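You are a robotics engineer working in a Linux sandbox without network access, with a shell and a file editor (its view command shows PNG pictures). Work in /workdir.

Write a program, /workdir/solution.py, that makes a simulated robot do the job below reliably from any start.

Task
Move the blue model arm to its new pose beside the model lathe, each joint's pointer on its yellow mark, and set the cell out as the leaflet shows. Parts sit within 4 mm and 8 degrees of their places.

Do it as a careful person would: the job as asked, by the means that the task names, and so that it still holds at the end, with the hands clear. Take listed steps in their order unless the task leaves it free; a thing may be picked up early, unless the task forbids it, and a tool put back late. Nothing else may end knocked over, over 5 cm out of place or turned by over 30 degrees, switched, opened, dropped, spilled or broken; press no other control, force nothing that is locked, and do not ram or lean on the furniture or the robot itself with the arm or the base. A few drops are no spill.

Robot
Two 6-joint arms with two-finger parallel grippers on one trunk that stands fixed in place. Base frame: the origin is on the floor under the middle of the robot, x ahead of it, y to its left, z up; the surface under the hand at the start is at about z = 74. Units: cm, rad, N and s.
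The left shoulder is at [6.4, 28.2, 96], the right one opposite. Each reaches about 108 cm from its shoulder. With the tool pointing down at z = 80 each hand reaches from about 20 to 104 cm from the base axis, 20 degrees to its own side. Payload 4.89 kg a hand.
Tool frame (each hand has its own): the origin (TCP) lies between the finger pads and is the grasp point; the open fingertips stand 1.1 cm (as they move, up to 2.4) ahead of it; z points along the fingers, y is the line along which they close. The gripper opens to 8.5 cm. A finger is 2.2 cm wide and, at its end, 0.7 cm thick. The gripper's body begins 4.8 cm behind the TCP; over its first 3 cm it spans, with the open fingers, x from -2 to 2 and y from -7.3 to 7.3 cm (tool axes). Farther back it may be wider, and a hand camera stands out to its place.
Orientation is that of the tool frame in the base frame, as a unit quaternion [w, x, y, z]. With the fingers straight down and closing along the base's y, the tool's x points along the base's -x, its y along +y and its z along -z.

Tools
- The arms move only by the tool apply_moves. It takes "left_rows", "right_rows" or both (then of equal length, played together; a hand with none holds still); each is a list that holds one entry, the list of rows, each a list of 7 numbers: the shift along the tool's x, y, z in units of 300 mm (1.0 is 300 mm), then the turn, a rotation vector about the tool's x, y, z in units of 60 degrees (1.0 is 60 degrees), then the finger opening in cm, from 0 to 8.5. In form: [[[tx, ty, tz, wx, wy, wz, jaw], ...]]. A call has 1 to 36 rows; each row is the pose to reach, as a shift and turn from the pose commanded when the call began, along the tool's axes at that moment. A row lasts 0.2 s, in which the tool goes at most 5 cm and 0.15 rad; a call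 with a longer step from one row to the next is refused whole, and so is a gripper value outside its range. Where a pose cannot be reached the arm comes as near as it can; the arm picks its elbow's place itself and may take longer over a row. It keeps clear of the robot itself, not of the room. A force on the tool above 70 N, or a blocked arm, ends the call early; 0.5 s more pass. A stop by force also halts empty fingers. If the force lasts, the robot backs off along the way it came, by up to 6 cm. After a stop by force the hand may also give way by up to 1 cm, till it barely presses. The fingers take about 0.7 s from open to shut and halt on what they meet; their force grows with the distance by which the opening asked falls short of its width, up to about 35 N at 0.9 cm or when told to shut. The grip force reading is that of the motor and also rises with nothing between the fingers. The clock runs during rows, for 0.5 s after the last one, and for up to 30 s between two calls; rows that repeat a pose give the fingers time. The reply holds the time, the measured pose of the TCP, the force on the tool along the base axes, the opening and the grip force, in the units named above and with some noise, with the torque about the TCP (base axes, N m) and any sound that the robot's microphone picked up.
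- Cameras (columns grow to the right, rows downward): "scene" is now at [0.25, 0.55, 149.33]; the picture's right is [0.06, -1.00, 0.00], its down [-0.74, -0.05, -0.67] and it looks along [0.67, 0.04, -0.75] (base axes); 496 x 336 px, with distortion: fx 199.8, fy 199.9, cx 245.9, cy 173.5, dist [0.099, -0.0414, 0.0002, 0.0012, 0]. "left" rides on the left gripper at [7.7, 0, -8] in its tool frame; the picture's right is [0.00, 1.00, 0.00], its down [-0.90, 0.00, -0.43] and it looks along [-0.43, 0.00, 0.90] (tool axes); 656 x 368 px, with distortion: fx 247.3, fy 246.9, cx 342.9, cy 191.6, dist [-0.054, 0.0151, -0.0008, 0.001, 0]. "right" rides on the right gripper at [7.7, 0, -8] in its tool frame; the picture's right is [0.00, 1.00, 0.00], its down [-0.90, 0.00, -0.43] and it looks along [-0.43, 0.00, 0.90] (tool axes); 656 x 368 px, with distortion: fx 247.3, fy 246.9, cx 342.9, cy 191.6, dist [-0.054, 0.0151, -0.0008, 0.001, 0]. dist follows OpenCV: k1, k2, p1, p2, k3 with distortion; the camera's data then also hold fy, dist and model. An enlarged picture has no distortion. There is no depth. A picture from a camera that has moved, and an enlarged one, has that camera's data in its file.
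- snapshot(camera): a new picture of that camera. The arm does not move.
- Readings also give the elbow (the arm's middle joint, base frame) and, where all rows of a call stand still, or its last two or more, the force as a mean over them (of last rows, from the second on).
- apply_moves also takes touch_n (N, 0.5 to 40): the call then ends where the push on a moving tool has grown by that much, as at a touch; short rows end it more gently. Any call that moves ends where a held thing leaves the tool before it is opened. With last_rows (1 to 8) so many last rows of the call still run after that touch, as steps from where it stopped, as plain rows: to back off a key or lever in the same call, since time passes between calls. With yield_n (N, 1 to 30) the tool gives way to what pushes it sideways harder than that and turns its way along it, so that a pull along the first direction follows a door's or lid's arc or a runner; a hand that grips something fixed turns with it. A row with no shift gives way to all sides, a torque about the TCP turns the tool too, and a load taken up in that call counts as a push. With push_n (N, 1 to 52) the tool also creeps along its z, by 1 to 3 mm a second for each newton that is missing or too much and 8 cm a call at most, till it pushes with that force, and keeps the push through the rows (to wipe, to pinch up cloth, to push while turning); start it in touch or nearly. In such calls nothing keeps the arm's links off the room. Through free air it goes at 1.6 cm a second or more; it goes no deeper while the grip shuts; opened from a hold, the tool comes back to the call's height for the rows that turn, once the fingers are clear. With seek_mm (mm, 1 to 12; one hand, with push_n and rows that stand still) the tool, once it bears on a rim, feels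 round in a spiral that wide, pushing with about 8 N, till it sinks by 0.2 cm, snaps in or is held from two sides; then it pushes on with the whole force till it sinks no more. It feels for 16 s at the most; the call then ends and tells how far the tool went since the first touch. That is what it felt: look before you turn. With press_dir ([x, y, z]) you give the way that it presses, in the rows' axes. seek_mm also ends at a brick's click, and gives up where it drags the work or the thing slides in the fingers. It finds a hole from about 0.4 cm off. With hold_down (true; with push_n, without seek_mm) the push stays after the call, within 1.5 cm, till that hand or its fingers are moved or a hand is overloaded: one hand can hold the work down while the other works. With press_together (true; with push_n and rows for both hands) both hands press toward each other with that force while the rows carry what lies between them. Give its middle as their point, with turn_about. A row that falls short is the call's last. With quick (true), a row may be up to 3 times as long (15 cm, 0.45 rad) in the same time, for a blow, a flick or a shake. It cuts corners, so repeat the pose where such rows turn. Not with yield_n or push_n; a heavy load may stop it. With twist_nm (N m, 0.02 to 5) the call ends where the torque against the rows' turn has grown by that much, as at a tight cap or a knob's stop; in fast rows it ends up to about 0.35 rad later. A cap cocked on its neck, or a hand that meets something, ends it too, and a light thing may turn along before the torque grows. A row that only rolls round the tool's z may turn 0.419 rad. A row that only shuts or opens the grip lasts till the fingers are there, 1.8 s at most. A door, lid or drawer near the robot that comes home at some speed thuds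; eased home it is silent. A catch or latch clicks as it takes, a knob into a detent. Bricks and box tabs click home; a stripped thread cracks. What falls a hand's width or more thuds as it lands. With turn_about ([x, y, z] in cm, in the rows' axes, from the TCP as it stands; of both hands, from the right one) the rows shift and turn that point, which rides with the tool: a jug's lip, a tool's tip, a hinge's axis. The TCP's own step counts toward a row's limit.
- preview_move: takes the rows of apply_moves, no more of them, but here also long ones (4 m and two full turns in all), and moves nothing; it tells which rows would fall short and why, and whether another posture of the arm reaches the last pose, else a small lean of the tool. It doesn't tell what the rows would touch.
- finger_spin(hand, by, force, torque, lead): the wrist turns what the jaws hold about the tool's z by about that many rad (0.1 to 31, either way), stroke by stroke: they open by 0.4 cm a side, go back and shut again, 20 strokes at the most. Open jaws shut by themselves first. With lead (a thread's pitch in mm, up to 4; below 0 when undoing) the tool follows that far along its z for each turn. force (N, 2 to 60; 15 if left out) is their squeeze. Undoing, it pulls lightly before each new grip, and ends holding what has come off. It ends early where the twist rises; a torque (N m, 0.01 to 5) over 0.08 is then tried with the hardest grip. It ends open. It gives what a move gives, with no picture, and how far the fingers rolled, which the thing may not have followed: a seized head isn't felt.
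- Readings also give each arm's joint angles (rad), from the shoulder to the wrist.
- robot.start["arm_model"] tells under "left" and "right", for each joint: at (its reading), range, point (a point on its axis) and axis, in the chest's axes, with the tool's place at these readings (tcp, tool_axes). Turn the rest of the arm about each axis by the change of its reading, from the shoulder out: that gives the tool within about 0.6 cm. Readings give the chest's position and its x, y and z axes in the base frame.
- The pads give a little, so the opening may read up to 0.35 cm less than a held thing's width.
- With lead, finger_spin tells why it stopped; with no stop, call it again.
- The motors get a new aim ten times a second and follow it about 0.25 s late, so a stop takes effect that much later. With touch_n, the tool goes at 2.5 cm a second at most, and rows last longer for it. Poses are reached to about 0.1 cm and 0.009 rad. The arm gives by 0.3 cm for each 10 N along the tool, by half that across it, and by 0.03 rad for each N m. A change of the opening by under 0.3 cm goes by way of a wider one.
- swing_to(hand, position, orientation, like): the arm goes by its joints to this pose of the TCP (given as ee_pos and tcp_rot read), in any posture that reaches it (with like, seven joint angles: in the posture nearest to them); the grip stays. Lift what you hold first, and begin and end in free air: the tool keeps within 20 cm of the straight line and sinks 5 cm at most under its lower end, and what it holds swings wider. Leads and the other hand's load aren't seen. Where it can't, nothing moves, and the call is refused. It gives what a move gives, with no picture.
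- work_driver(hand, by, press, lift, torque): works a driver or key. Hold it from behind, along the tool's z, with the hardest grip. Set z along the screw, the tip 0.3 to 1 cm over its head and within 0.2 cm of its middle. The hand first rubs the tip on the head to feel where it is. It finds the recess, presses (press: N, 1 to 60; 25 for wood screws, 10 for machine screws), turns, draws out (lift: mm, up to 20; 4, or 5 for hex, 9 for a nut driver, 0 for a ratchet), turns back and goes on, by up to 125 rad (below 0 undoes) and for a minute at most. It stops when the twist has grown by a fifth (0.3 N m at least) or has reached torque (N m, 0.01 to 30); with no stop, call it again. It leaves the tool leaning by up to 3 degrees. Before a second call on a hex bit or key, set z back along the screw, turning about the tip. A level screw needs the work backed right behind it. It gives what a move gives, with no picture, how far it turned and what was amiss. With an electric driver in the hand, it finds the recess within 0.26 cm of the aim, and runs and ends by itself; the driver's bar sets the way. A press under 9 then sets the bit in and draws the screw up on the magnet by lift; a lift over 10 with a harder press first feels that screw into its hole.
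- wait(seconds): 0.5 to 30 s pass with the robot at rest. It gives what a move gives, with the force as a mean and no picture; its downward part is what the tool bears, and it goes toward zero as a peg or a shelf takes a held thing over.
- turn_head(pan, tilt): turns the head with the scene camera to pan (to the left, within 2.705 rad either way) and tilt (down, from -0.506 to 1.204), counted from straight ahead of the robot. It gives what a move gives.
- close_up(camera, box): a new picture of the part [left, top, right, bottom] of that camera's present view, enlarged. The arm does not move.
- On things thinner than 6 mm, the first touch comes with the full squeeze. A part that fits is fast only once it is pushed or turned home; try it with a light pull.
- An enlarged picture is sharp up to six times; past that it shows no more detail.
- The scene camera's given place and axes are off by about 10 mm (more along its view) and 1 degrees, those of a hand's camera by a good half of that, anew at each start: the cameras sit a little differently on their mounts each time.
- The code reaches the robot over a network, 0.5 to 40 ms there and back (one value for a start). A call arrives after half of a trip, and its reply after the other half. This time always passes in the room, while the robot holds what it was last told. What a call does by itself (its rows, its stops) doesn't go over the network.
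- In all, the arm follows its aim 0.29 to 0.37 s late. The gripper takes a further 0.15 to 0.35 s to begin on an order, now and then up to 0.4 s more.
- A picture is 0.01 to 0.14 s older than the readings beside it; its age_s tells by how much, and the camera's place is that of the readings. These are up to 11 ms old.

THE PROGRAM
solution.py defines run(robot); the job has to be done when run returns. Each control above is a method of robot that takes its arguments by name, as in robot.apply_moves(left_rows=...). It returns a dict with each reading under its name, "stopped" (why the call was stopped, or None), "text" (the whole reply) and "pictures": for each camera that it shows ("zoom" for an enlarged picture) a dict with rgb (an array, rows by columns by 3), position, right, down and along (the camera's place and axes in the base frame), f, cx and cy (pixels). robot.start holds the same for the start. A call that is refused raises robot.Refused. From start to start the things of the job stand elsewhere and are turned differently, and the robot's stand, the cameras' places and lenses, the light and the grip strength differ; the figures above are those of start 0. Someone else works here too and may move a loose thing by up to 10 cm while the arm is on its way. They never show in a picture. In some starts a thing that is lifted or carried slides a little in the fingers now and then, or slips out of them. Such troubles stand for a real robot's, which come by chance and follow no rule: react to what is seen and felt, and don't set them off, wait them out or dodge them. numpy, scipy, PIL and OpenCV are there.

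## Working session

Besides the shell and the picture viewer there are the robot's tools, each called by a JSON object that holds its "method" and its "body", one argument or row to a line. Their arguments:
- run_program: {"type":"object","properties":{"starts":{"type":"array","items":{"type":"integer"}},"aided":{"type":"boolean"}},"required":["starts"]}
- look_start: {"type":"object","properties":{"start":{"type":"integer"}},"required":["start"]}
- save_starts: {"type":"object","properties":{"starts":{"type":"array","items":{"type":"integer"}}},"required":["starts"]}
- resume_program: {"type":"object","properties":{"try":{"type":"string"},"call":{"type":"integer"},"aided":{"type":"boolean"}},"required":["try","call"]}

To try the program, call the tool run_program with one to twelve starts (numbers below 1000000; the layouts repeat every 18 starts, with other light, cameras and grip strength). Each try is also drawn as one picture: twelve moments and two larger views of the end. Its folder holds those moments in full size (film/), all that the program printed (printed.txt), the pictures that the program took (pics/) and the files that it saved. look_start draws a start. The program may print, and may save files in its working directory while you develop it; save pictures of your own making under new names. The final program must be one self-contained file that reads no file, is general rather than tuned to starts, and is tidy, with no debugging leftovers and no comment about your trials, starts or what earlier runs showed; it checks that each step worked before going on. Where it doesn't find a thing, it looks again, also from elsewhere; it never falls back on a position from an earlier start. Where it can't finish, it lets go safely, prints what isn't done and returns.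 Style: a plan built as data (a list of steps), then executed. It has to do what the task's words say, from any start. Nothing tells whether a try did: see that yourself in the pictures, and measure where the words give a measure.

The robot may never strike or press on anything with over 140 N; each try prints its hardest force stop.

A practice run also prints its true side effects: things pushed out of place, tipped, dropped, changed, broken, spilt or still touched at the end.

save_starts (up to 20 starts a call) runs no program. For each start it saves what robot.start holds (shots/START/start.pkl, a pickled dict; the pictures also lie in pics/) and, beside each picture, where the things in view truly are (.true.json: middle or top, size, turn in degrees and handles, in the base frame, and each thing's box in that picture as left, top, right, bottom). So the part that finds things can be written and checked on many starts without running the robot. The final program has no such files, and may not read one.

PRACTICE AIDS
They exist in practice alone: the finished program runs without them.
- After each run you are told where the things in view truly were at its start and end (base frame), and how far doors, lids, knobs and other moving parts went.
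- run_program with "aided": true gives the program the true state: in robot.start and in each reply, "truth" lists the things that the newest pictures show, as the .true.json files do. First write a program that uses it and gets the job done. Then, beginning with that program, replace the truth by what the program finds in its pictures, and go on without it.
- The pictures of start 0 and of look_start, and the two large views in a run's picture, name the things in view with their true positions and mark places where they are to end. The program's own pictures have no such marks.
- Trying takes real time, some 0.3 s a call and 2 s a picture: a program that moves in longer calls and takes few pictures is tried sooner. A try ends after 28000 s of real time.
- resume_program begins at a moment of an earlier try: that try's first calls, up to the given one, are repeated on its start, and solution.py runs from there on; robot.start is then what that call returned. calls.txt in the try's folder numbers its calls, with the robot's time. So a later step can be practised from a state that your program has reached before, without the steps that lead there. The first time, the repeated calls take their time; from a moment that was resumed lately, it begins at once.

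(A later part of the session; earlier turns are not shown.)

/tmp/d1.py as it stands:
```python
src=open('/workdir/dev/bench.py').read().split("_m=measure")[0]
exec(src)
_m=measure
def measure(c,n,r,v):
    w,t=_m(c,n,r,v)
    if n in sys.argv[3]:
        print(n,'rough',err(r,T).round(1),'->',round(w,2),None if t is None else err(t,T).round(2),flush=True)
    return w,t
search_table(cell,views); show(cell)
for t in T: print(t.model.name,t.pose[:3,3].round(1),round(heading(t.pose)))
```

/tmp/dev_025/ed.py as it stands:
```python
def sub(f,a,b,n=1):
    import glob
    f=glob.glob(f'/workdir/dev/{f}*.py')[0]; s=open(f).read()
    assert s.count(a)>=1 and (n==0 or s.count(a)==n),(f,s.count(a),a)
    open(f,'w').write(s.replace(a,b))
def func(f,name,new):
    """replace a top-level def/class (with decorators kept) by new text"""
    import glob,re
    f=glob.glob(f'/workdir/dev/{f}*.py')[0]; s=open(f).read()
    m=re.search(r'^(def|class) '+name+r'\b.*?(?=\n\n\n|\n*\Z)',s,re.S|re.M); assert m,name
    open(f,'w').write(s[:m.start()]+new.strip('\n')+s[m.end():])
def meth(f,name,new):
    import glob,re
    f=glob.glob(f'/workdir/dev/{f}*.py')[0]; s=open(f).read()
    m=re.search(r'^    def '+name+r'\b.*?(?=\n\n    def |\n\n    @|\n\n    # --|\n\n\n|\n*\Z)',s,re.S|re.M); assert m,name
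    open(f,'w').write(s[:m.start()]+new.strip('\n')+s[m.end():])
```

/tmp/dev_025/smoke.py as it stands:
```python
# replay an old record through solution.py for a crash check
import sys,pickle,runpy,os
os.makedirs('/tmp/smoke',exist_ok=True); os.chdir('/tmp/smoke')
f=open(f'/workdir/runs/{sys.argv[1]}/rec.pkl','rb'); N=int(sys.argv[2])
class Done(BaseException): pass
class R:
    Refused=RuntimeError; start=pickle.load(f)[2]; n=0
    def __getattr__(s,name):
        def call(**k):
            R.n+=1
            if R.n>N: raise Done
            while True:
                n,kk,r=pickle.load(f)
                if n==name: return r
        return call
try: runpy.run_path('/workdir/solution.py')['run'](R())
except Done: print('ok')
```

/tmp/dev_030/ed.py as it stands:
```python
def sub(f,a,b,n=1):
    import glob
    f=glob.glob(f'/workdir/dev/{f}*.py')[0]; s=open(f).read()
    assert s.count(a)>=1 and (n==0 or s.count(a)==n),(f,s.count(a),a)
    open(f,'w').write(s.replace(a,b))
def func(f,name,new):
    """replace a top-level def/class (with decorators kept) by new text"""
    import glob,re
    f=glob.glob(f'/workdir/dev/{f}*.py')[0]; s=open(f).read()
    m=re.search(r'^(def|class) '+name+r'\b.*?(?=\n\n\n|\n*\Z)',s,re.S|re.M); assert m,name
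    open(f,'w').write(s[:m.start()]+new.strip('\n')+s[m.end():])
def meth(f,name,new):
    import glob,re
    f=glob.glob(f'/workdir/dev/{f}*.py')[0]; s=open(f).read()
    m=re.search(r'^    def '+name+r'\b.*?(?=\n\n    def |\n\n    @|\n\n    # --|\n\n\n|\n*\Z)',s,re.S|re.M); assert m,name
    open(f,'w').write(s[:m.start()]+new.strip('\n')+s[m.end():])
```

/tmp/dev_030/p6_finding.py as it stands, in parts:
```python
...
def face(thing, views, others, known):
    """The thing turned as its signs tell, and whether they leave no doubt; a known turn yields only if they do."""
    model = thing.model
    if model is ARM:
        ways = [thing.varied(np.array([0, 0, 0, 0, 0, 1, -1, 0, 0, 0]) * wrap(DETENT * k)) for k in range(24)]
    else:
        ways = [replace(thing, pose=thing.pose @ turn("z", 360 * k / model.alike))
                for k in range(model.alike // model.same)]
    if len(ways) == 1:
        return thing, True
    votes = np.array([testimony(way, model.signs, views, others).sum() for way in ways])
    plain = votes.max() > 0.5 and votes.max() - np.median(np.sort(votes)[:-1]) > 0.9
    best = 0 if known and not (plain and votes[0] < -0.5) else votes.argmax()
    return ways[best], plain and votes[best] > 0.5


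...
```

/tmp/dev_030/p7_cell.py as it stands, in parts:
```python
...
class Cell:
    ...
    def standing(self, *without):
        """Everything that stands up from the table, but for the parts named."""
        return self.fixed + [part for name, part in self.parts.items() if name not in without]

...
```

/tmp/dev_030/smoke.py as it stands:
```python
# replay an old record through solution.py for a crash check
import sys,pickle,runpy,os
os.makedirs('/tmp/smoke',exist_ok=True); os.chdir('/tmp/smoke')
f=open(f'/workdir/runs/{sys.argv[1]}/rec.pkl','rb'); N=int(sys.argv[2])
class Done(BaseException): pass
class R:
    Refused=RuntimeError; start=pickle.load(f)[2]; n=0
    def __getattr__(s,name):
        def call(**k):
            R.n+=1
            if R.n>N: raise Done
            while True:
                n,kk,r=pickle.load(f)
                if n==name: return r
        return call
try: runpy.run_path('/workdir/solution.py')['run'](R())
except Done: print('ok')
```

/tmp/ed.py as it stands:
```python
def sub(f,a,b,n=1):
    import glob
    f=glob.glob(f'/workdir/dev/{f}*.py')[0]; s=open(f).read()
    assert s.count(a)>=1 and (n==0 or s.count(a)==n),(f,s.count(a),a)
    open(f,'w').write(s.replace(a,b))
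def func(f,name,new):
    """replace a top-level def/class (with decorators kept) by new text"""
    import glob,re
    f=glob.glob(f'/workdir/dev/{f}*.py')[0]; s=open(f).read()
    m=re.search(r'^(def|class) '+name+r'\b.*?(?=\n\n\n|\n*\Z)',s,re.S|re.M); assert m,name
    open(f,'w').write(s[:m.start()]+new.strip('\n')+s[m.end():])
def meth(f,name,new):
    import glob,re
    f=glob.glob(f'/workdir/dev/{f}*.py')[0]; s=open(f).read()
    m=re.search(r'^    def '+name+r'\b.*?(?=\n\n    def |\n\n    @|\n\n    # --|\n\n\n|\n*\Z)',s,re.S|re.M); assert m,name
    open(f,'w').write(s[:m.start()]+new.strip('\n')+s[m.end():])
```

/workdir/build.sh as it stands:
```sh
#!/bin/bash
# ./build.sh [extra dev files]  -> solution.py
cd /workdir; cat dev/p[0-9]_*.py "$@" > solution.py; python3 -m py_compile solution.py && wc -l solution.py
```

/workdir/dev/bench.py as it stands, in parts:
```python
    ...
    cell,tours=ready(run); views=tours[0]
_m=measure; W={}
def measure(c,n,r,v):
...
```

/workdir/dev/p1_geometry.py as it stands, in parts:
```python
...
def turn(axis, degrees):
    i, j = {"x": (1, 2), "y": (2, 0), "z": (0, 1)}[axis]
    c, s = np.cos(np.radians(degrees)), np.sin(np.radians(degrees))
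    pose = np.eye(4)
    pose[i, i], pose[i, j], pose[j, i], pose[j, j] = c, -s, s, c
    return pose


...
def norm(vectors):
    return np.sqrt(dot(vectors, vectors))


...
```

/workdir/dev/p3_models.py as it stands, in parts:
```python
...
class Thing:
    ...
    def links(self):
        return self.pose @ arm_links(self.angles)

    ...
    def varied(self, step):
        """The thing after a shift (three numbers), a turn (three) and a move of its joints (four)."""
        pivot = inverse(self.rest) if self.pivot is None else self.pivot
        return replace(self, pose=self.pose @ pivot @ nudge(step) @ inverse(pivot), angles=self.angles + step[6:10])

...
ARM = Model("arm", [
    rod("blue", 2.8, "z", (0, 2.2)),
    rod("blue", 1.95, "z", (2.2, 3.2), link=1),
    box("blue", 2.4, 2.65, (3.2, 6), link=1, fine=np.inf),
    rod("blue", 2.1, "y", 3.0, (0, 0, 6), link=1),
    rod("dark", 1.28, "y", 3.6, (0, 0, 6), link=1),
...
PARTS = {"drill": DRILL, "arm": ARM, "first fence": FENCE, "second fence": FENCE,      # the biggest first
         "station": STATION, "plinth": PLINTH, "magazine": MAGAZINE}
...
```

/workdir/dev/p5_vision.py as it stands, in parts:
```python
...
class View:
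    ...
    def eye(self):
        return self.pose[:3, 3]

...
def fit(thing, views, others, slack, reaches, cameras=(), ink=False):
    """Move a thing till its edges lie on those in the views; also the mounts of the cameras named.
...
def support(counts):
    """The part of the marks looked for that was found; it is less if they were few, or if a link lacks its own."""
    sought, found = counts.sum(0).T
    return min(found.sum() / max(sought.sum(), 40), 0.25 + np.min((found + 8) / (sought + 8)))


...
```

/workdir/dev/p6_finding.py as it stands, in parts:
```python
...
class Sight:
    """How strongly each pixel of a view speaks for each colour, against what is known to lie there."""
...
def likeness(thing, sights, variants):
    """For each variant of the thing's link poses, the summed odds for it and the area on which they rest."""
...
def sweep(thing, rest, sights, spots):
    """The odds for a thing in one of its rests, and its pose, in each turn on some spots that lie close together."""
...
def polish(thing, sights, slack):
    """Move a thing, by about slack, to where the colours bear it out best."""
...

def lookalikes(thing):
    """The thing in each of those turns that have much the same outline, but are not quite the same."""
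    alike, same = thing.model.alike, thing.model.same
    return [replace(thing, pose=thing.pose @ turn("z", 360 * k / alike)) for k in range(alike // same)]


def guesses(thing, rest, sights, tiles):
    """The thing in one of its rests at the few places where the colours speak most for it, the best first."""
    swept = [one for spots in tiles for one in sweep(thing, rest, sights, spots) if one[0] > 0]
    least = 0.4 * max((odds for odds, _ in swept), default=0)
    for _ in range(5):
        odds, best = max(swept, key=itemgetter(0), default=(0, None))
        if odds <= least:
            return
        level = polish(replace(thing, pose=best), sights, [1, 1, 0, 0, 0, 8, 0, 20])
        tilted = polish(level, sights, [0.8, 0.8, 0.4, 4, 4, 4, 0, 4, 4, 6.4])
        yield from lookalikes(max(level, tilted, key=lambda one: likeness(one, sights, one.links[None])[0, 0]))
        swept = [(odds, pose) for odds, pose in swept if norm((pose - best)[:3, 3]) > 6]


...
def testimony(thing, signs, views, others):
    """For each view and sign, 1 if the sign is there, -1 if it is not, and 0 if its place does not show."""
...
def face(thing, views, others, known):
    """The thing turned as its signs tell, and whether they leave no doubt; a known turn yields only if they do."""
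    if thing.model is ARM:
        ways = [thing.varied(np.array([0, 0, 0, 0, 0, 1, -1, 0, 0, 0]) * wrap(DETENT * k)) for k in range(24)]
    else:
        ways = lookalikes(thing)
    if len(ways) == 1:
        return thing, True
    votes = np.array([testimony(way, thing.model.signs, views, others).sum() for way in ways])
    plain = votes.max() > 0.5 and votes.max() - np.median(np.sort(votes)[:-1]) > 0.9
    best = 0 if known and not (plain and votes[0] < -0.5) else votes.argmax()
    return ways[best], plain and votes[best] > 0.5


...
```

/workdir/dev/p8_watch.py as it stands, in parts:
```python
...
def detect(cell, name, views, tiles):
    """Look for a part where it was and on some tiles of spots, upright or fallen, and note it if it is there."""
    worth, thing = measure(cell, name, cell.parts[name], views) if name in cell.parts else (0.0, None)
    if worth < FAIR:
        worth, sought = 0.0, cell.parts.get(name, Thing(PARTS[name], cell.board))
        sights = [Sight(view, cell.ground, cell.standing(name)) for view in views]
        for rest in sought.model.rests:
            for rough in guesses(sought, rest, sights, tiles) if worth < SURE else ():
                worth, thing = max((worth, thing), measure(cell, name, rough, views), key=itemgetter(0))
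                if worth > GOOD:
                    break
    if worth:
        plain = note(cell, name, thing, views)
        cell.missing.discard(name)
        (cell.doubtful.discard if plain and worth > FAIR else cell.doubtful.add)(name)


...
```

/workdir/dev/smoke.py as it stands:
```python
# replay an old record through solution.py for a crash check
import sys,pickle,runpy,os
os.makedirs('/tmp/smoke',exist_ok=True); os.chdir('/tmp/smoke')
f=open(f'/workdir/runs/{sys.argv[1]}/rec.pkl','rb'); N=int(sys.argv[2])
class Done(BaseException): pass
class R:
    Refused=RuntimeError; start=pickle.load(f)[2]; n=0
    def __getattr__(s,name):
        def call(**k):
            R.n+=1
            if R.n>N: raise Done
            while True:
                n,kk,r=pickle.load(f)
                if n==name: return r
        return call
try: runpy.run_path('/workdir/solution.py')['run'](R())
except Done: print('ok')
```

```bash
cd /workdir && cat > /tmp/e1.py <<'EOF'
exec(open('/workdir/dev/ed.py').read())
func('p6','guesses','''
def guesses(thing, rest, sights, others, tiles):
    """The thing in one of its rests at the few places where the colours speak most for it, the best first.

    At each place it comes turned as the colours have it, and then as its edges have it.
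    """
    swept = [one for spots in tiles for one in sweep(thing, rest, sights, spots) if one[0] > 0]
    least = 0.4 * max((odds for odds, _ in swept), default=0)
    for _ in range(5):
        odds, best = max(swept, key=itemgetter(0), default=(0, None))
        if odds <= least:
            return
        level = polish(replace(thing, pose=best), sights, [1, 1, 0, 0, 0, 8, 0, 20])
        tilted = polish(level, sights, [0.8, 0.8, 0.4, 4, 4, 4, 0, 4, 4, 6.4])
        yield max(level, tilted, key=lambda one: likeness(one, sights, one.links[None])[0, 0])
        turned = [fit(level.varied(yaw * np.eye(10)[5]), [sight.view for sight in sights], others,
                      [1, 1, 0, 0, 0, 15], [1.5, 1, 0.6, 0.3, 0.2, 0.12])
                  for yaw in range(0, 360 // thing.model.same, 30)]
        yield max(turned, key=lambda one: support(one[1]))[0]
        swept = [(odds, pose) for odds, pose in swept if norm((pose - best)[:3, 3]) > 6]
''')
import re
s=open('/workdir/dev/p6_finding.py').read()
a=s.index('def lookalikes'); b=s.index('def guesses')
s=s[:a]+s[b:]
open('/workdir/dev/p6_finding.py','w').write(s)
sub('p8','''        worth, sought = 0.0, cell.parts.get(name, Thing(PARTS[name], cell.board))
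        sights = [Sight(view, cell.ground, cell.standing(name)) for view in views]
''','''        worth, sought, others = 0.0, cell.parts.get(name, Thing(PARTS[name], cell.board)), cell.standing(name)
        sights = [Sight(view, cell.ground, others) for view in views]
''')
sub('p8','guesses(sought, rest, sights, tiles)','guesses(sought, rest, sights, others, tiles)')
EOF
python3 /tmp/e1.py; grep -n "ways = " -A2 /tmp/p6_old.py
```

```text
130:        ways = [thing.varied(np.array([0, 0, 0, 0, 0, 1, -1, 0, 0, 0]) * wrap(DETENT * k)) for k in range(24)]
131-    else:
132:        ways = [replace(thing, pose=thing.pose @ turn("z", 360 * k / model.alike))
133-                for k in range(model.alike // model.same)]
134-    if len(ways) == 1:
```

```bash
cd /workdir && sed -n 126,140p /tmp/p6_old.py && cat > /tmp/e2.py <<'EOF'
exec(open('/workdir/dev/ed.py').read())
sub('p6','''    if thing.model is ARM:
        ways = [thing.varied(np.array([0, 0, 0, 0, 0, 1, -1''','''    model = thing.model
    if model is ARM:
        ways = [thing.varied(np.array([0, 0, 0, 0, 0, 1, -1''')
sub('p6','''        ways = lookalikes(thing)
''','''        ways = [replace(thing, pose=thing.pose @ turn("z", 360 * k / model.alike))
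                for k in range(model.alike // model.same)]
''')
sub('p6','testimony(way, thing.model.signs','testimony(way, model.signs')
EOF
python3 /tmp/e2.py; diff /tmp/p6_old.py dev/p6_finding.py; diff /tmp/p8_old.py dev/p8_watch.py
export OMP_NUM_THREADS=1; (python3 /tmp/d1.py 031_start144 x station > /tmp/o1 2>&1 &) ; python3 /tmp/d1.py 031_start140 x magazine | head -12; sleep 20; head -12 /tmp/o1
```

```text
def face(thing, views, others, known):
    """The thing turned as its signs tell, and whether they leave no doubt; a known turn yields only if they do."""
    model = thing.model
    if model is ARM:
        ways = [thing.varied(np.array([0, 0, 0, 0, 0, 1, -1, 0, 0, 0]) * wrap(DETENT * k)) for k in range(24)]
    else:
        ways = [replace(thing, pose=thing.pose @ turn("z", 360 * k / model.alike))
                for k in range(model.alike // model.same)]
    if len(ways) == 1:
        return thing, True
    votes = np.array([testimony(way, model.signs, views, others).sum() for way in ways])
    plain = votes.max() > 0.5 and votes.max() - np.median(np.sort(votes)[:-1]) > 0.9
    best = 0 if known and not (plain and votes[0] < -0.5) else votes.argmax()
    return ways[best], plain and votes[best] > 0.5

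72,73c72
<     """The thing in one of its rests on the best of some spots that lie close together, and the odds for it."""
<     best = (0.0, None)
---
>     """The odds for a thing in one of its rests, and its pose, in each turn on some spots that lie close together."""
77,81c76,77
<     if not len(spots):
<         return best
<     middle = spots.mean(0)
<     for yaw in range(0, 360 // thing.model.alike, 15):
<         trial = replace(thing, pose=shift(*middle) @ turn("z", yaw) @ rest)
---
>     for yaw in range(0, 360 // thing.model.alike, 15) if len(spots) else ():
>         trial = replace(thing, pose=shift(*spots.mean(0)) @ turn("z", yaw) @ rest)
83,87c79,80
<         variants[:, :, :3, 3] += (spots - middle)[:, None]
<         odds = likeness(trial, sights, variants)[0]
<         if odds.max() > best[0]:
<             best = (odds.max(), replace(thing, pose=variants[odds.argmax(), 0]))
<     return best
---
>         variants[:, :, :3, 3] += (spots - spots.mean(0))[:, None]
>         yield from zip(likeness(trial, sights, variants)[0], variants[:, 0])
98a92,112
> 
> 
> def guesses(thing, rest, sights, others, tiles):
>     """The thing in one of its rests at the few places where the colours speak most for it, the best first.
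> 
>     At each place it comes turned as the colours have it, and then as its edges have it.
>     """
>     swept = [one for spots in tiles for one in sweep(thing, rest, sights, spots) if one[0] > 0]
>     least = 0.4 * max((odds for odds, _ in swept), default=0)
>     for _ in range(5):
>         odds, best = max(swept, key=itemgetter(0), default=(0, None))
>         if odds <= least:
>             return
>         level = polish(replace(thing, pose=best), sights, [1, 1, 0, 0, 0, 8, 0, 20])
>         tilted = polish(level, sights, [0.8, 0.8, 0.4, 4, 4, 4, 0, 4, 4, 6.4])
>         yield max(level, tilted, key=lambda one: likeness(one, sights, one.links[None])[0, 0])
>         turned = [fit(level.varied(yaw * np.eye(10)[5]), [sight.view for sight in sights], others,
>                       [1, 1, 0, 0, 0, 15], [1.5, 1, 0.6, 0.3, 0.2, 0.12])
>                   for yaw in range(0, 360 // thing.model.same, 30)]
>         yield max(turned, key=lambda one: support(one[1]))[0]
>         swept = [(odds, pose) for odds, pose in swept if norm((pose - best)[:3, 3]) > 6]
6,7c6
< SWEPT = [1, 1, 0, 0, 0, 8, 0, 20]
< EXACT, SURE, FAIR = 0.85, 0.75, 0.58    # the part of a thing's edges found in a close, a sure and a passable fit
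---
> EXACT, SURE, GOOD, FAIR = 0.85, 0.75, 0.66, 0.58    # the part of a thing's edges that fits of these grades find
126,127c125,126
<         worth, sought = 0.0, cell.parts.get(name, Thing(PARTS[name], cell.board))
<         sights = [Sight(view, cell.ground, cell.standing(name)) for view in views]
---
>         worth, sought, others = 0.0, cell.parts.get(name, Thing(PARTS[name], cell.board)), cell.standing(name)
>         sights = [Sight(view, cell.ground, others) for view in views]
129,131c128
<             rough = worth < SURE and max((sweep(sought, rest, sights, spots) for spots in tiles), key=itemgetter(0))[1]
<             if rough:
<                 rough = polish(polish(rough, sights, SWEPT), sights, 0.8 * np.array(ANY_WAY))
---
>             for rough in guesses(sought, rest, sights, others, tiles) if worth < SURE else ():
132a130,131
>                 if worth > GOOD:
>                     break
142c141
<         if name in cell.missing:
---
>         if name in cell.missing | cell.doubtful:
magazine rough [ -0.1   0.3  -0.4   5.    1.8 -57.1] -> 0.61 [  0.02  -0.02   0.     0.     0.   -57.91]
magazine rough [-0.   0.2  0.   0.   0.  -0.9] -> 0.81 [-0.04  0.16  0.    0.    0.   -0.12]
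    drill [ 81.5 -35.7  74. ] -78 0 
    arm [80.8 13.  75.2] 85 0 doubtful
    first fence [93.2 29.4 74. ] 55 0 
    second fence [78.7 30.7 74. ] 102 0 
    station [ 69.9 -29.4  74. ] -178 0 
    plinth [ 64.5 -39.9  74. ] -52 0 
    magazine [75.9 45.  74. ] 76 0 
    missing set()
plinth [ 64.5 -40.   74. ] -52
station [ 69.9 -29.5  74. ] -178
station rough [ 0.6 -0.5 -0.8 -4.  -6.1 83. ] -> 0.0 None
station rough [ 0.  -0.1  0.   0.   0.   0.2] -> 0.9 [ 0.05 -0.05  0.    0.    0.    0.2 ]
    drill [ 65.9 -25.5  74. ] 112 0 
    arm [58.7 17.4 75.2] -83 0 
    first fence [59.6 35.9 74. ] 92 0 
    second fence [66.1 45.2 74. ] 69 0 
    station [ 55.7 -39.   74. ] -74 0 
    plinth [ 51.6 -25.1  74. ] 116 0 
    magazine [81.8 33.2 74. ] 145 0 
    missing set()
plinth [ 51.5 -25.1  74. ] 116
station [ 55.7 -38.9  74. ] -74
```

```bash
cd /workdir && export OMP_NUM_THREADS=1; sed 's/^_m=measure; W={}/_g=guesses\nguesses=lambda *a: (g for i,g in enumerate(_g(*a)) if i%2)\n_m=measure; W={}/' dev/bench.py > /tmp/benchf.py; grep -n "_g" /tmp/benchf.py | head -3
(ls runs | grep -E '^03[015]_' | xargs -n1 python3 dev/bench.py > /tmp/bn.txt 2>&1 &) ; ls runs | grep -E '^03[15]_' | xargs -n1 python3 /tmp/benchf.py > /tmp/bf.txt 2>&1; ls runs | grep -E '^034_' | xargs -n1 python3 /tmp/benchf.py >> /tmp/bf.txt 2>&1; cat /tmp/bn.txt; echo; cat /tmp/bf.txt
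```

```text
11:_g=guesses
12:guesses=lambda *a: (g for i,g in enumerate(_g(*a)) if i%2)
Still running in the background as job /tmp/bash_jobs.1000/70af0040f892 (pid 14245).
```

```bash
cat /tmp/bn.txt; echo; cat /tmp/bf.txt; ps aux | grep -c "bench"
```

```text
start124 52s dri 0.82 | arm 0.76 | fir 0.76 | sec 0.76 | sta 0.64 0.95 | pli 0.84 | mag 0.77  
start125 81s dri 0.89 | arm 0.69 | fir 0.67 0.00 0.00 0.54! 0.47! | sec 0.70 0.00 0.52! 0.47! | sta 0.64 0.88 | pli 0.84 | mag 0.71  
start126 43s dri 0.93 | arm 0.78 | fir 0.80 | sec 0.80 | sta 0.66 | pli 0.85 | mag 0.81  
start127 46s dri 0.75 | arm 0.71 | fir 0.82 | sec 0.78 | sta 0.88 | pli 0.88 | mag 0.72  
start128 57s dri 0.88 | arm 0.72 | fir 0.72 0.48! 0.48! | sec 0.69 0.50! 0.49! | sta 0.93 | pli 0.88 | mag 0.75  
start129 85s dri 0.83 | arm 0.75 | fir 0.75 0.00 0.47! 0.43! | sec 0.74 0.49! 0.48! | sta 0.59 0.91 | pli 0.89 | mag 0.81  
start130 67s dri 0.91 | arm 0.68 | fir 0.76 | sec 0.64 0.65 0.42! 0.48! 0.41! 0.44! | sta 0.91 | pli 0.81 | mag 0.81  
start131 32s dri 0.92 | arm 0.78 | fir 0.77 | sec 0.78 | sta 0.93 | pli 0.89 | mag 0.82  
start132 59s dri 0.83 | arm 0.76 | fir 0.76 | sec 0.74 0.47! 0.48! | sta 0.87 | pli 0.87 | mag 0.85  
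start133 78s dri 0.88 | arm 0.71 | fir 0.72 0.00 0.48! 0.42! | sec 0.75 0.42! 0.49! | sta 0.57 0.89 | pli 0.90 | mag 0.80  
start134 65s dri 0.87 | arm 0.71 | fir 0.81 | sec 0.78 | sta 0.63 0.89 | pli 0.81 | mag 0.79  
start135 79s dri 0.80 | arm 0.68 | fir 0.68 0.00 0.00 0.52! 0.45! | sec 0.77 | sta 0.58 0.84 | pli 0.85 | mag 0.77  
start136 36s dri 0.86 | arm 0.77 | fir 0.81 | sec 0.79 | sta 0.87 | pli 0.85 | mag 0.83  
start137 54s dri 0.90 | arm 0.77 | fir 0.84 | sec 0.85 | sta 0.65 0.90 | pli 0.82 | mag 0.80  
start138 56s dri 0.90 | arm 0.75 | fir 0.84 | sec 0.79 | sta 0.62 0.89 | pli 0.88 | mag 0.80  
start139 44s dri 0.89 | arm 0.73 | fir 0.78 | sec 0.82 | sta 0.88 | pli 0.83 | mag 0.82  
start140 77s dri 0.85 | arm 0.76 | fir 0.71 0.00 0.52! 0.46! | sec 0.72 0.52! 0.52! | sta 0.70 | pli 0.77 | mag 0.61 0.81  
start141 53s dri 0.77 | arm 0.74 | fir 0.80 | sec 0.68 0.56! 0.51! | sta 0.87 | pli 0.80 | mag 0.76  
start142 44s dri 0.81 | arm 0.75 | fir 0.80 | sec 0.85 | sta 0.61 0.89 | pli 0.89 | mag 0.82  
start143 67s dri 0.84 | arm 0.72 | fir 0.72 0.00 0.00 0.56! 0.48! | sec 0.80 | sta 0.60 0.83 | pli 0.90 | mag 0.75  
start144 72s dri 0.90 | arm 0.75 | fir 0.78 | sec 0.69 0.00 0.56! 0.46! | sta 0.00 0.90 | pli 0.88 | mag 0.81  
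start145 48s dri 0.82 | arm 0.74 | fir 0.76 | sec 0.73 0.57! 0.53! | sta 0.91 | pli 0.90 | mag 0.85  
start146 31s dri 0.89 | arm 0.79 | fir 0.81 | sec 0.76 | sta 0.94 | pli 0.90 | mag 0.87  

start136 74s dri 0.86 | arm 0.78 | fir 0.81 | sec 0.79 | sta 0.87 | pli 0.84 | mag 0.83  
start137 70s dri 0.90 | arm 0.77 | fir 0.84 | sec 0.85 | sta 0.90 | pli 0.82 | mag 0.80  
start138 77s dri 0.90 | arm 0.75 | fir 0.84 | sec 0.79 | sta 0.89 | pli 0.89 | mag 0.80  
start139 77s dri 0.89 | arm 0.73 | fir 0.78 | sec 0.81 | sta 0.89 | pli 0.83 | mag 0.82  
start140 121s dri 0.86 | arm 0.76 | fir 0.71 0.48! 0.55! 0.50! | sec 0.72 0.52! 0.48! | sta 0.90 | pli 0.89 | mag 0.81  
start141 98s dri 0.77 | arm 0.74 | fir 0.80 | sec 0.69 0.57! 0.51! | sta 0.87 | pli 0.80 | mag 0.74  
start142 77s dri 0.82 | arm 0.75 | fir 0.81 | sec 0.85 | sta 0.89 | pli 0.89 | mag 0.82  
start143 119s dri 0.87 | arm 0.72 | fir 0.72 0.00 0.00 0.50! 0.49! | sec 0.80 | sta 0.83 | pli 0.90 | mag 0.76  
start144 115s dri 0.90 | arm 0.75 | fir 0.78 | sec 0.68 0.00 0.56! 0.48! | sta 0.90 | pli 0.89 | mag 0.83  
start145 97s dri 0.82 | arm 0.74 | fir 0.76 | sec 0.73 0.57! 0.51! | sta 0.91 | pli 0.91 | mag 0.86  
start146 72s dri 0.90 | arm 0.78 | fir 0.80 | sec 0.76 | sta 0.94 | pli 0.90 | mag 0.87  
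start147 105s dri 0.86 | arm 0.78 | fir 0.75 0.50! 0.47! | sec 0.71 0.53! 0.54! | sta 0.90 | pli 0.84 | mag 0.87  
start231 102s dri 0.76 | arm 0.74 | fir 0.74 0.41! 0.00 0.55! 0.49! | sec 0.76 | sta 0.83 | pli 0.83 | mag 0.80  
start222 128s dri 0.80 | arm 0.60 | fir 0.68 0.00 0.00 0.49! 0.42! | sec 0.71 0.46! 0.42! | sta 0.81 | pli 0.78 | mag 0.75  
5
```

```bash
cd /workdir && export OMP_NUM_THREADS=1; awk 'length>120' dev/p[0-9]_*.py; ./build.sh && timeout 500 python3 dev/smoke.py 024_start101 45 2>&1 | tail -8; tail -n 2 /tmp/bn.txt; tail -n +15 /tmp/bf.txt
```

```text
2033 solution.py
ok
start147 61s dri 0.86 | arm 0.78 | fir 0.75 0.50! 0.47! | sec 0.71 0.51! 0.43! | sta 0.59 0.90 | pli 0.84 | mag 0.87  
start231 60s dri 0.76 | arm 0.74 | fir 0.74 0.00 0.00 0.57! 0.49! | sec 0.76 | sta 0.83 | pli 0.83 | mag 0.79  
start223 114s dri 0.85 | arm 0.68 | fir 0.72 0.00 0.43! 0.47! | sec 0.58 0.41! 0.45! | sta 0.93 | pli 0.85 | mag 0.70  
```

```bash
cd /workdir && cat dev/p9_job.py
```

```text
# ---------------------------------------------------------------- gripping and carrying

@dataclass(eq=False)
class Carry:
    name: str
    hand: Hand
    grasp: Grasp
    goal: np.ndarray
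    cost: float


def back_off(thing, grasp, tool=None):
    """The pose from which the open hand slides along its fingers to a grasp, and can rise clear of the thing."""
    tool = thing.tool(grasp) if tool is None else tool
    balls = gripper_balls(grasp.opening)
    rising = (carry(tool, balls[:, :3]) + grid([0], [0], range(0, 20, 2))[:, None]).reshape(-1, 3)
    for distance in range(3, 20):
        if thing.body.clearance(rising - distance * tool[:3, 2], np.resize(balls[:, 3], len(rising)), ROOMY).min() > 2:
            break
    return tool @ shift(z=-distance)


def access(cell, hand, thing, grasp, others):
    """How much room the open hand has as it slides to a grasp."""
    tool = thing.tool(grasp)
    if ease(hand.side, tool[None])[0] < 4:
        return -np.inf
    tools = stations(straight(hand.side, back_off(thing, grasp), tool))
    far = [other for other in others if other.model is not LATHE]
    return cell.clearance(hand, tools, grasp.opening, far, near=[thing, cell.fixed[0]]).min()


def room_for(thing, others):
    skin = thing.skin(1.0)
    return min(other.body.clearance(skin, np.zeros(len(skin)), 10).min() for other in others)


def lifted(cell, thing, tool):
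    """The tool pose at which a thing is held clear of what it stands on, and of the pegs there."""
    pegged = thing.stand[2, 3] > BOARD_HEIGHT + 2 or room_for(thing, [cell.pegs]) < 0.5
    return shift(z=SKIM + PEG_HEIGHT * pegged) @ tool


def best_carry(cell, name, thing, goals, others):
    """The roomiest and lowest way in which one hand takes a thing to one of the goals, or None."""
    ends = [replace(thing, pose=goal) for goal in goals]
    ends = [end for end in ends
            if room_for(end, [one for one in others if one.body.high[2] > end.stand[2, 3] + PEG_HEIGHT + 0.2]) > TIGHT]
    options = []
    for hand, grasp in itertools.product(cell.hands, thing.model.grasps if ends else ()):
        first = access(cell, hand, thing, grasp, others)
        for end in ends if first > TIGHT else ():
            room = min(first, access(cell, hand, end, grasp, others))
            if room > TIGHT:
                tools = np.array([thing.tool(grasp), end.tool(grasp)])
                merit = room + grasp.merit + min(20, *ease(hand.side, tools)) / 20 - 0.4 * cell.tried[hand, grasp]
                length = norm(np.diff(coordinates(hand.side, tools), axis=0)[0] * STRIDE)
                options.append((length / 25 - merit, merit, hand, grasp, end))
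    best = None
    for least, merit, hand, grasp, end in sorted(options, key=itemgetter(0))[:6]:
        if best and best.cost < least + 1.5:
            break
        start, goal = (lifted(cell, one, one.tool(grasp)) for one in (thing, end))
        cost = cell.route(hand, start, goal, grasp.width, others, carry(inverse(thing.tool(grasp)), thing.skin(1.5)))[1]
        ways_in = (cell.route(hand, hand.rest, back_off(one, grasp), grasp.opening, others + [one])[0]
                   for one in (thing, end))
        if cost / 50 - merit < (best.cost if best else np.inf) and all(ways_in):
            best = Carry(name, hand, grasp, end.pose, cost / 50 - merit)
    return best


def free_stands(cell, thing, others, spots, turns):
    """The thing on each of these spots and in each of these turns where it has level ground and room round it."""
    for spot, turned in itertools.product(spots, turns):
        there = replace(thing, pose=shift(*spot) @ turned)
        skin = carry(inverse(cell.board), there.skin(3))
        foot = (skin[skin[:, 2] < skin[:, 2].min() + 0.3, None] + grid([-1, 1], [-1, 1], [0])).reshape(-1, 3)
        level = over_board(foot).all() or (over_table(foot).all() and room_for(there, cell.ground[:1]) > 1)
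        if level and room_for(there, [cell.pegs]) > 1.5 and room_for(there, others) > 3:
            yield there


def resting_places(cell, thing, others, toward):
    """The thing upright, or more nearly so, on the free spots that make the shortest ways to a point."""
    spots = np.vstack([cell.spots([PARKED[0], -1], [PARKED[1], -2]),
                       cell.spots([-45, -37, -29, 29, 37, 45], range(-14, 20, 8))])
    detours = norm(spots - thing.pose[:3, 3]) + norm(spots - toward)
    yaws = heading(cell.board) + np.array([0, 90, -90, 180][:4 // thing.model.same])
    turns = [turn("z", yaw) @ rest for yaw in yaws for rest in thing.model.rests
             if lean(rest) < max(lean(thing.rest), 1)]
    return itertools.islice(free_stands(cell, thing, others, spots[np.argsort(detours)], turns), 40)


def refuges(cell, hand):
    """Poses close by in which the hand can stand its load and grip it anew, the nearest first."""
    part, others = cell.parts[hand.holds], cell.standing(hand.holds)
    spots = cell.spots(*cell.on_board(part.pose)[:2, 3:] + np.arange(-20, 21, 2))
    spots = spots[np.argsort(norm(spots - part.pose[:3, 3]))]
    for there in free_stands(cell, part, others, spots, [turn("z", heading(part.stand)) @ part.rest]):
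        if access(cell, hand, there, hand.grasp, others) > 2 * TIGHT:
            yield there.pose


def relay(cell, name, goals, others, dearest):
    """The first of two carries that together take a part to a goal at less than some cost, or None."""
    thing, best = cell.parts[name], None
    for count, there in enumerate(resting_places(cell, thing, others, goals[0][:3, 3])):
        if count >= 10 and dearest < np.inf:
            break
        first = best_carry(cell, name, thing, [there.pose @ way for way in same_ways(thing.model)], others)
        second = first and first.cost + 1 < dearest and best_carry(cell, name, there, goals, others)
        if second and first.cost + second.cost + 4 < dearest:
            best, dearest = first, first.cost + second.cost + 4
    return best


def next_carry(cell, name, place):
    """The next carry toward a part's place: straight there, a part that is in the way, or by way of a rest."""
    thing, others = cell.parts[name], cell.standing(name)
    goals = [cell.board @ shift(*place) @ way for way in same_ways(thing.model)]
    direct = best_carry(cell, name, thing, goals, others)
    if direct:
        return direct.cost > 6.5 and relay(cell, name, goals, others, direct.cost) or direct
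    for blocker in cell.loose(name):
        rest = cell.standing(name, blocker)
        if best_carry(cell, name, thing, goals, rest):
            moved = cell.parts[blocker]
            for there in resting_places(cell, moved, rest + [thing], moved.pose[:3, 3]):
                aside = best_carry(cell, blocker, moved, [there.pose], rest + [thing])
                if aside and best_carry(cell, name, thing, goals, rest + [there]):
                    return aside
    return relay(cell, name, goals, others, np.inf)


def grip(cell, hand, name, grasp, slack):
    """Close the hand on a part, looking on the way and before closing that it is still there."""
    def glance(limit):
        before = cell.parts[name]
        seen = track(cell, hand, name, before, slack)
        if not seen:
            lose(cell, name, f"the pictures do not show the {name} where it was")
        cell.parts[name] = seen
        distance, angle = apart(before.tool(grasp), seen.tool(grasp))
        if distance > limit or angle > 10 * limit:
            cell.doubtful.add(name)
            raise Trouble(f"the {name} stands {distance:.1f} cm and {angle:.0f} degrees from where it was seen")

    cell.checked = False
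    hand.set_fingers(grasp.opening)
    if not cell.travel(hand, back_off(cell.parts[name], grasp)):
        raise Trouble(f"the {hand.side} hand has no way to the {name}")
    glance(1.0)
    hand.go(back_off(cell.parts[name], grasp))
    hand.grasp, hand.holds = grasp, name
    hand.go(cell.parts[name].tool(grasp), touch_n=12)
    glance(0.5)
    hand.squeeze(grasp.width)
    if not hand.pinches or abs(hand.gap - grasp.width) > 0.4:
        lose(cell, name, f"the fingers closed to {hand.gap:.1f} cm on the {name}, which is {grasp.width} cm wide")


def release(cell, hand):
    """Open the fingers and draw them back from the part; more steeply if something stands behind them."""
    name, hand.holds, hand.load = hand.holds, None, None
    hand.set_fingers(hand.grasp.opening)
    back = (back_off(cell.parts[name], hand.grasp, hand.aim) - hand.aim)[:3, 3]
    for steeper in (0, 0.4, 0.7, 1):
        way = straight(hand.side, hand.aim, shift(*(1 - steeper) * back + [0, 0, steeper * norm(back)]) @ hand.aim)
        rooms = cell.clearance(hand, stations(way), hand.opening, cell.standing(name, "plinth"))
        if rooms.min() >= min(0, rooms[0]) and hand.glide(way, GENTLE, touch_n=12):
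            return
    raise Trouble(f"the {hand.side} hand cannot draw back from the {name}")


def follow_load(cell, hand, thorough):
    """See how the part lies in the fingers now, and tell whether it has slid; mostly it does so along their pads."""
    name, wider = hand.holds, hand.gap - hand.grasp.width
    held = cell.parts[name] = replace(cell.parts[name], pose=hand.pose @ hand.load)
    slack = [0.4, 0.05, 0.6, 0.4, 5, 0.6] if wider < 0.15 else [0.6, 0.3, 0.8, 3, 8, 4]
    seen = hand.pinches and track(cell, hand, name, replace(held, pivot=inverse(hand.load)), slack, thorough)
    if not seen:
        lose(cell, name, f"the {name} is no longer in the fingers as it was; they are {hand.gap:.1f} cm apart")
    slid = not within(held.pose, seen.pose, 0.35, 2.0)
    if slid or thorough:
        cell.parts[name], hand.load = replace(held, pose=seen.pose), inverse(hand.pose) @ seen.pose
    return slid


def legs_to(cell, hand, goal):
    """Short legs by which the hand takes its load to just over a goal; there are none if there is no way."""
    part = cell.parts[hand.holds]
    over = lifted(cell, replace(part, pose=goal), goal @ inverse(hand.load))
    corners, _ = cell.route(hand, hand.aim, over, hand.gap, cell.standing(hand.holds),
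                            carry(inverse(hand.pose), part.skin(1.5)))
    return [leg for one, other in zip([hand.aim, *corners], corners)
            for leg in stations(straight(hand.side, one, other), (5.5, 35))[1:]]


def carry_over(cell, hand, goal, anew):
    """Take the load to just over its goal, looking at it after each leg; the result is the pose that it is over.

    If it is to be gripped anew, has slid far in the fingers or has no way there, it is taken to a refuge instead.
    """
    for _ in range(6):
        part = cell.parts[hand.holds]
        go_on = not anew and (within(part.tool(hand.grasp), hand.pose, 1.3, 12) or apart(part.pose, goal)[0] < 7)
        close_by = itertools.islice(refuges(cell, hand), 6)
        ends = itertools.chain([goal], close_by) if go_on else itertools.chain(close_by, [goal])
        end, legs = next(((end, legs) for end in ends if (legs := legs_to(cell, hand, end))), (None, []))
        if not legs:
            raise Trouble(f"there is no clear way for the {hand.holds} as it lies in the fingers")
        for leg in legs:
            hand.go(leg, pace=CARRYING)
            if follow_load(cell, hand, leg is legs[-1]):
                break
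        else:
            return end
    raise Trouble(f"the {hand.holds} keeps sliding in the fingers")


def set_down(cell, hand, goal):
    """Lower the load to its goal, feeling for the pegs if it comes to rest short of it; tell whether it got down."""
    tool = goal @ inverse(hand.load)
    hand.go(shift(z=hand.aim[2, 3] - tool[2, 3]) @ tool)
    hand.glide(straight(hand.side, hand.aim, shift(z=-0.3) @ tool), GENTLE, touch_n=8)
    if hand.pose[2, 3] - tool[2, 3] > 0.3:
        down = (hand.aim[:3, :3].T @ [0, 0, -1]).tolist()
        hand.send([hand.aim] * 5, push_n=10, seek_mm=4, press_dir=down)
    cell.parts[hand.holds] = replace(cell.parts[hand.holds], pose=hand.pose @ hand.load)
    return hand.pose[2, 3] - tool[2, 3] < 0.55


def perform(cell, job):
    name, hand = job.name, job.hand
    cell.tried[hand, job.grasp] += 1
    cell.seated.pop(name, None)
    cell.park(cell.other(hand))
    level = lean(cell.parts[name].stand) < 1
    grip(cell, hand, name, job.grasp, [0.5, 0.5, 0, 0, 0, 3] if level else [0.5, 0.5, 0.2, 2, 2, 3])
    review(cell, name)
    part = track(cell, hand, name, cell.parts[name], [0.3, 0.3, 0, 0, 0, 3]) or cell.parts[name]
    cell.parts[name], hand.load = part, inverse(hand.pose) @ part.pose
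    for last_go in (False, False, True):
        hand.go(lifted(cell, cell.parts[name], hand.aim))
        follow_load(cell, hand, True)
        if set_down(cell, hand, carry_over(cell, hand, job.goal, last_go)):
            break
    release(cell, hand)
    examine(cell, hand, name)


def set_out(cell, model, place):
    """Make one carry toward getting a part of this kind onto its pegs."""
    cell.park(*cell.hands)
    review(cell)
    names = [name for name in PARTS if PARTS[name] is model and name not in cell.seated]
    for name in sorted(names, key=lambda name: apart(cell.parts[name].pose, cell.board @ shift(*place))[0]):
        if name in cell.doubtful or within(cell.parts[name].pose, cell.board @ shift(*place), 0.6, 181):
            examine(cell, cell.nearer(cell.parts[name].pose[:3, 3]), name)
            cell.park(*cell.hands)
        if name in cell.seated:
            return None
        job = next_carry(cell, name, place)
        if job:
            return perform(cell, job)
    raise Trouble(f"neither hand has a clear way to take the {model.name} to its place")


def let_go(cell):
    """Put down what is held, and bring both hands clear."""
    for hand in sorted(cell.hands, key=lambda hand: hand.grasp in BASE_GRASPS):
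        if hand.load is not None:
            name = hand.holds
            if hand.pinches:
                hand.glide(straight(hand.side, hand.aim, shift(z=BOARD_HEIGHT - 1.7 - (hand.aim @ hand.load)[2, 3])
                                    @ hand.aim), GENTLE, touch_n=6)
            cell.parts[name] = replace(cell.parts[name], pose=hand.pose @ hand.load)
            cell.missing.add(name)
        if hand.holds:
            release(cell, hand)


# ---------------------------------------------------------------- the model arm's joints

ON_MARK = 4.0       # how many degrees a pointer may stand off its mark


def read_marks(cell):
    """Read where the yellow mark stands on each of the arm's dials."""
    hand = cell.hands[1]
    cell.park(cell.other(hand))
    arm, others = cell.parts["arm"], cell.standing("arm")
    for azimuth, elevation in ((0, 25), (-90, 55), (180, 60), (90, 55), (-130, 60), (130, 60), (25, 35), (-25, 35)):
        view = len(cell.marks) < len(JOINTS) and cell.look(hand, arm.skin(2), azimuth, elevation, 28)
        if view:
            seen = fit(arm, [view], others, [0.2, 0.2, 0.1, 0, 0, 0, 1, 2, 2, 4], [0.4, 0.25, 0.15])[0]
            for joint in set(range(len(JOINTS))) - cell.marks.keys():
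                dial = cell.shoot(cell.cameras[hand], dial_ring(seen, joint, range(0, 360, 30)))
                mark = read_dial(seen, joint, dial, others) if dial else None
                cell.marks.update({} if mark is None else {joint: mark})
    if len(cell.marks) < len(JOINTS):
        raise Trouble("not every dial shows its yellow mark")


def cramp(cell, seen):
    """Note that there is too little room round the arm, and break off."""
    cell.cramped = True
    raise Trouble(seen)


def make_room(cell):
    """Take the part that stands nearest to the arm, if one is near it, farther away."""
    def away(thing):
        return apart(thing.pose, cell.parts["arm"].pose)[0]

    cell.cramped = False
    cell.park(*cell.hands)
    for name in sorted(PARTS.keys() - {"plinth", "arm"}, key=lambda name: away(cell.parts[name])):
        part, others = cell.parts[name], cell.standing(name)
        for there in resting_places(cell, part, others, part.pose[:3, 3]) if away(part) < 28 else ():
            job = away(there) > 30 and best_carry(cell, name, part, [there.pose], others)
            if job:
                return perform(cell, job)
    raise Trouble("there is no part near the arm that a hand could take away")


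def steady_base(cell):
    """Hold the arm's base with one hand, so that it stays on its pegs; the other hand is returned."""
    for hand in cell.hands:
        if hand.holds:
            return cell.other(hand)
    hand = cell.hands[0]
    cell.park(cell.other(hand))
    rooms = [access(cell, hand, cell.parts["arm"], grasp, cell.standing("arm", "plinth")) for grasp in BASE_GRASPS]
    room, grasp = max(zip(rooms, BASE_GRASPS), key=lambda option: option[0] + option[1].merit * (option[0] > TIGHT))
    if room < TIGHT:
        cramp(cell, "the hand has no room to hold the arm's base")
    grip(cell, hand, "arm", grasp, [0.2, 0.2, 0.1])
    return cell.other(hand)


def between(path, pitch):
    """Joint angles all along a path, at most pitch apart."""
    return np.vstack([np.linspace(one, other, 2 + int(np.abs(other - one).max() / pitch))
                      for one, other in zip(path, path[1:])])


def joint_path(cell, goal):
    """Joint angles that take the arm to a goal clear of everything, with its shoulder raised if need be."""
    arm, others = cell.parts["arm"], cell.standing("arm", "plinth")
    paths = [[arm.angles, goal]]
    for lift, short in itertools.product((30, 45), (10, 7, 0)):
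        early = goal - [short * np.sign(goal[0] - arm.angles[0]), 0, 0, 0]
        paths.append([arm.angles, np.r_[arm.angles[0], goal[1] - lift, goal[2:]], early - [0, lift, 0, 0], early, goal])
    wanted = min(0.9, room_for(arm, others) - 0.1)
    for path in paths:
        if all(room_for(replace(arm, angles=angles), others) > wanted for angles in between(path, 5)):
            return path
    return None


def best_lead(cell, hand, grasps, path):
    """The roomiest of the grasps by which a hand can lead the arm along a path, or None."""
    others = cell.standing("arm")
    arms = [replace(cell.parts["arm"], angles=angles) for angles in between(path, 8)]
    options = []
    for grasp in grasps:
        tools = np.array([arm.tool(grasp) for arm in arms])
        room = min(access(cell, hand, arms[0], grasp, others), access(cell, hand, arms[-1], grasp, others),
                   cell.clearance(hand, tools, grasp.width, others).min())
        if room > TIGHT:
            options.append((room + grasp.merit, grasp))
    return max(options, key=itemgetter(0))[1] if options else None


def turn_joints(cell, joints):
    """Make one stroke toward getting these joints onto their marks, and measure what it did."""
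    hand = steady_base(cell)
    angles, marks = cell.parts["arm"].angles, np.array([cell.marks[joint] for joint in range(len(JOINTS))])
    wrist = joints == [3]
    led = np.isin(range(len(JOINTS)), joints)
    path = joint_path(cell, np.where(led, marks, angles)) or joint_path(cell, np.r_[marks[:3], angles[3]])
    if not path:
        cramp(cell, "the arm cannot get to its marks without touching something")
    grasp = best_lead(cell, hand, HAND_GRASPS if wrist else FOREARM_GRASPS, path)
    while not grasp and len(path) == 2 and np.abs(path[1] - path[0]).max() > 20:
        path[1] = (path[0] + path[1]) / 2
        grasp = best_lead(cell, hand, HAND_GRASPS if wrist else FOREARM_GRASPS, path)
    if not grasp:
        cramp(cell, "the hand has no room to move the arm")
    grip(cell, hand, "arm", grasp, [0.15, 0.15, 0.1, 0, 0, 0, 1, 1, 1, 3])
    lead(cell, hand, path[1:], np.array([0, 0, 0, 1]) if wrist else np.array([1, 1, 1, 0]))
    release(cell, hand)
    examine(cell, hand, "arm")


def lead(cell, hand, path, free):
    """Move the gripped link so that the free joints go through the angles of a path."""
    arm, link = cell.parts["arm"], hand.grasp.link
    on_link = inverse(arm.links[link]) @ hand.aim
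    for corner in path:
        start, step = cell.parts["arm"].angles, free * (corner - cell.parts["arm"].angles)

        def way(parts):
            return np.array([arm.pose @ arm_links(start + part * step)[link] @ on_link for part in parts])

        reached = hand.glide(way, GENTLE, touch_n=40)
        parts = np.linspace(0, 1, 50)
        part = 1 if reached else parts[np.argmin([sum(apart(pose, hand.pose)) for pose in way(parts)])]
        cell.parts["arm"] = replace(arm, angles=start + part * step)
        if not reached:
            cell.doubtful.add("arm")
            raise Trouble(f"the arm's joints would not go on; the hand felt {norm(hand.force):.0f} N")


def on_marks(cell, joints):
    return all(joint in cell.marks and abs(cell.parts["arm"].angles[joint] - cell.marks[joint]) < ON_MARK
               for joint in joints)


def free_base(cell):
    let_go(cell)
    cell.park(cell.hands[0])
    examine(cell, cell.hands[1], "arm")


def check_all(cell):
    """Look at the parts once more, and leave the hands at rest; the arm sits right only if the plinth does."""
    for name in sorted(PARTS.keys() - {"plinth"}, key=lambda name: cell.parts[name].pose[1, 3]):
        hand = cell.nearer(cell.parts[name].pose[:3, 3])
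        cell.park(cell.other(hand))
        examine(cell, hand, name)
    cell.park(*cell.hands)
    cell.checked = True


# ---------------------------------------------------------------- the plan

@dataclass(eq=False)
class Step:
    aim: str
    done: Callable      # tells from what has been seen whether the aim is reached
    act: Callable       # one go at it
    goes: int = 6       # how many goes in a row it gets


def seating(aim, model, index=0):
    place = model.places[index]
    return Step(aim, lambda cell: place in cell.seated.values(), lambda cell: set_out(cell, model, place), 14)


def turning(aim, *joints):
    return Step(aim, lambda cell: on_marks(cell, joints), lambda cell: turn_joints(cell, list(joints)), 8)


PLAN = [
    Step("find the board", lambda cell: cell.calibrated, survey, 3),
    Step("find the parts", lambda cell: not cell.missing, find_missing, 3),
    seating("set the plinth on its pegs", PLINTH),
    seating("set the arm on the plinth", ARM),
    Step("read the yellow marks", lambda cell: len(cell.marks) == len(JOINTS), read_marks, 3),
    Step("make room round the arm", lambda cell: not cell.cramped, make_room),
    turning("turn the shoulder and the elbow to their marks", 1, 2),
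    turning("turn the wrist to its mark", 3),
    turning("swing the arm to the lathe", 0, 1, 2),
    Step("let go of the arm", lambda cell: not any(hand.holds for hand in cell.hands), free_base),
    seating("set the station on its pegs", STATION),
    seating("set the drill on its pegs", DRILL),
    seating("set the magazine on its pegs", MAGAZINE),
    seating("set the right fence on its pegs", FENCE, 0),
    seating("set the left fence on its pegs", FENCE, 1),
    Step("look the cell over", lambda cell: cell.checked, check_all, 3),
]


def attempt(cell, aim, act):
    """Tell whether an act ran to its end; whatever breaks it off, the hands must still get to let go."""
    try:
        act(cell)
    except Exception as trouble:
        print(f"{aim}: {trouble}")
        return False
    return True


def stand_clear(cell):
    let_go(cell)
    cell.park(*cell.hands)


def run(robot):
    cell = Cell(robot)
    goes = Counter()
    for _ in range(8 * len(PLAN)):
        step = next((step for step in PLAN if not step.done(cell)), None)
        if not step or goes[step] == step.goes:
            break
        if not attempt(cell, step.aim, step.act):
            any(attempt(cell, "let go", let_go) for _ in range(3))
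        goes[step] = 0 if step.done(cell) else goes[step] + 1
    any(attempt(cell, "stand clear", stand_clear) for _ in range(3))
    left = [step.aim for step in PLAN if not step.done(cell)]
    print("Not done: " + "; ".join(left) if left else "The cell is set out.")
```

```bash
cd /workdir && cp solution.py dev/final_v3.py; sleep 420; tail -n +15 /tmp/bf.txt
```

```text
start223 114s dri 0.85 | arm 0.68 | fir 0.72 0.00 0.43! 0.47! | sec 0.58 0.41! 0.45! | sta 0.93 | pli 0.85 | mag 0.70  
start224 102s dri 0.65 | arm 0.63 | fir 0.77 | sec 0.72 0.53! 0.45! | sta 0.64 | pli 0.60 | mag 0.82  
start225 159s dri 0.58 | arm 0.63 | fir 0.67 0.00 0.00 0.47! 0.47! | sec 0.71 0.49! 0.45! | sta 0.73 | pli 0.75 | mag 0.80  
start226 140s dri 0.60 | arm 0.63 | fir 0.73 0.00 0.00 0.53! 0.48! | sec 0.76 | sta 0.72 | pli 0.67 | mag 0.79  
```

```bash
kill -- -$(cat /tmp/bash_jobs.1000/70af0040f892/pid) 2>/dev/null; sleep 1; ps aux | grep bench | head; cd /workdir; cmp solution.py dev/final_v3.py && echo same; df -h /workdir | tail -1
```

```text
agent    14758  0.0  0.0   4320  2652 ?        S    09:43   0:00 grep bench
same
/dev/vda        252G   24G   58G  29% /
```

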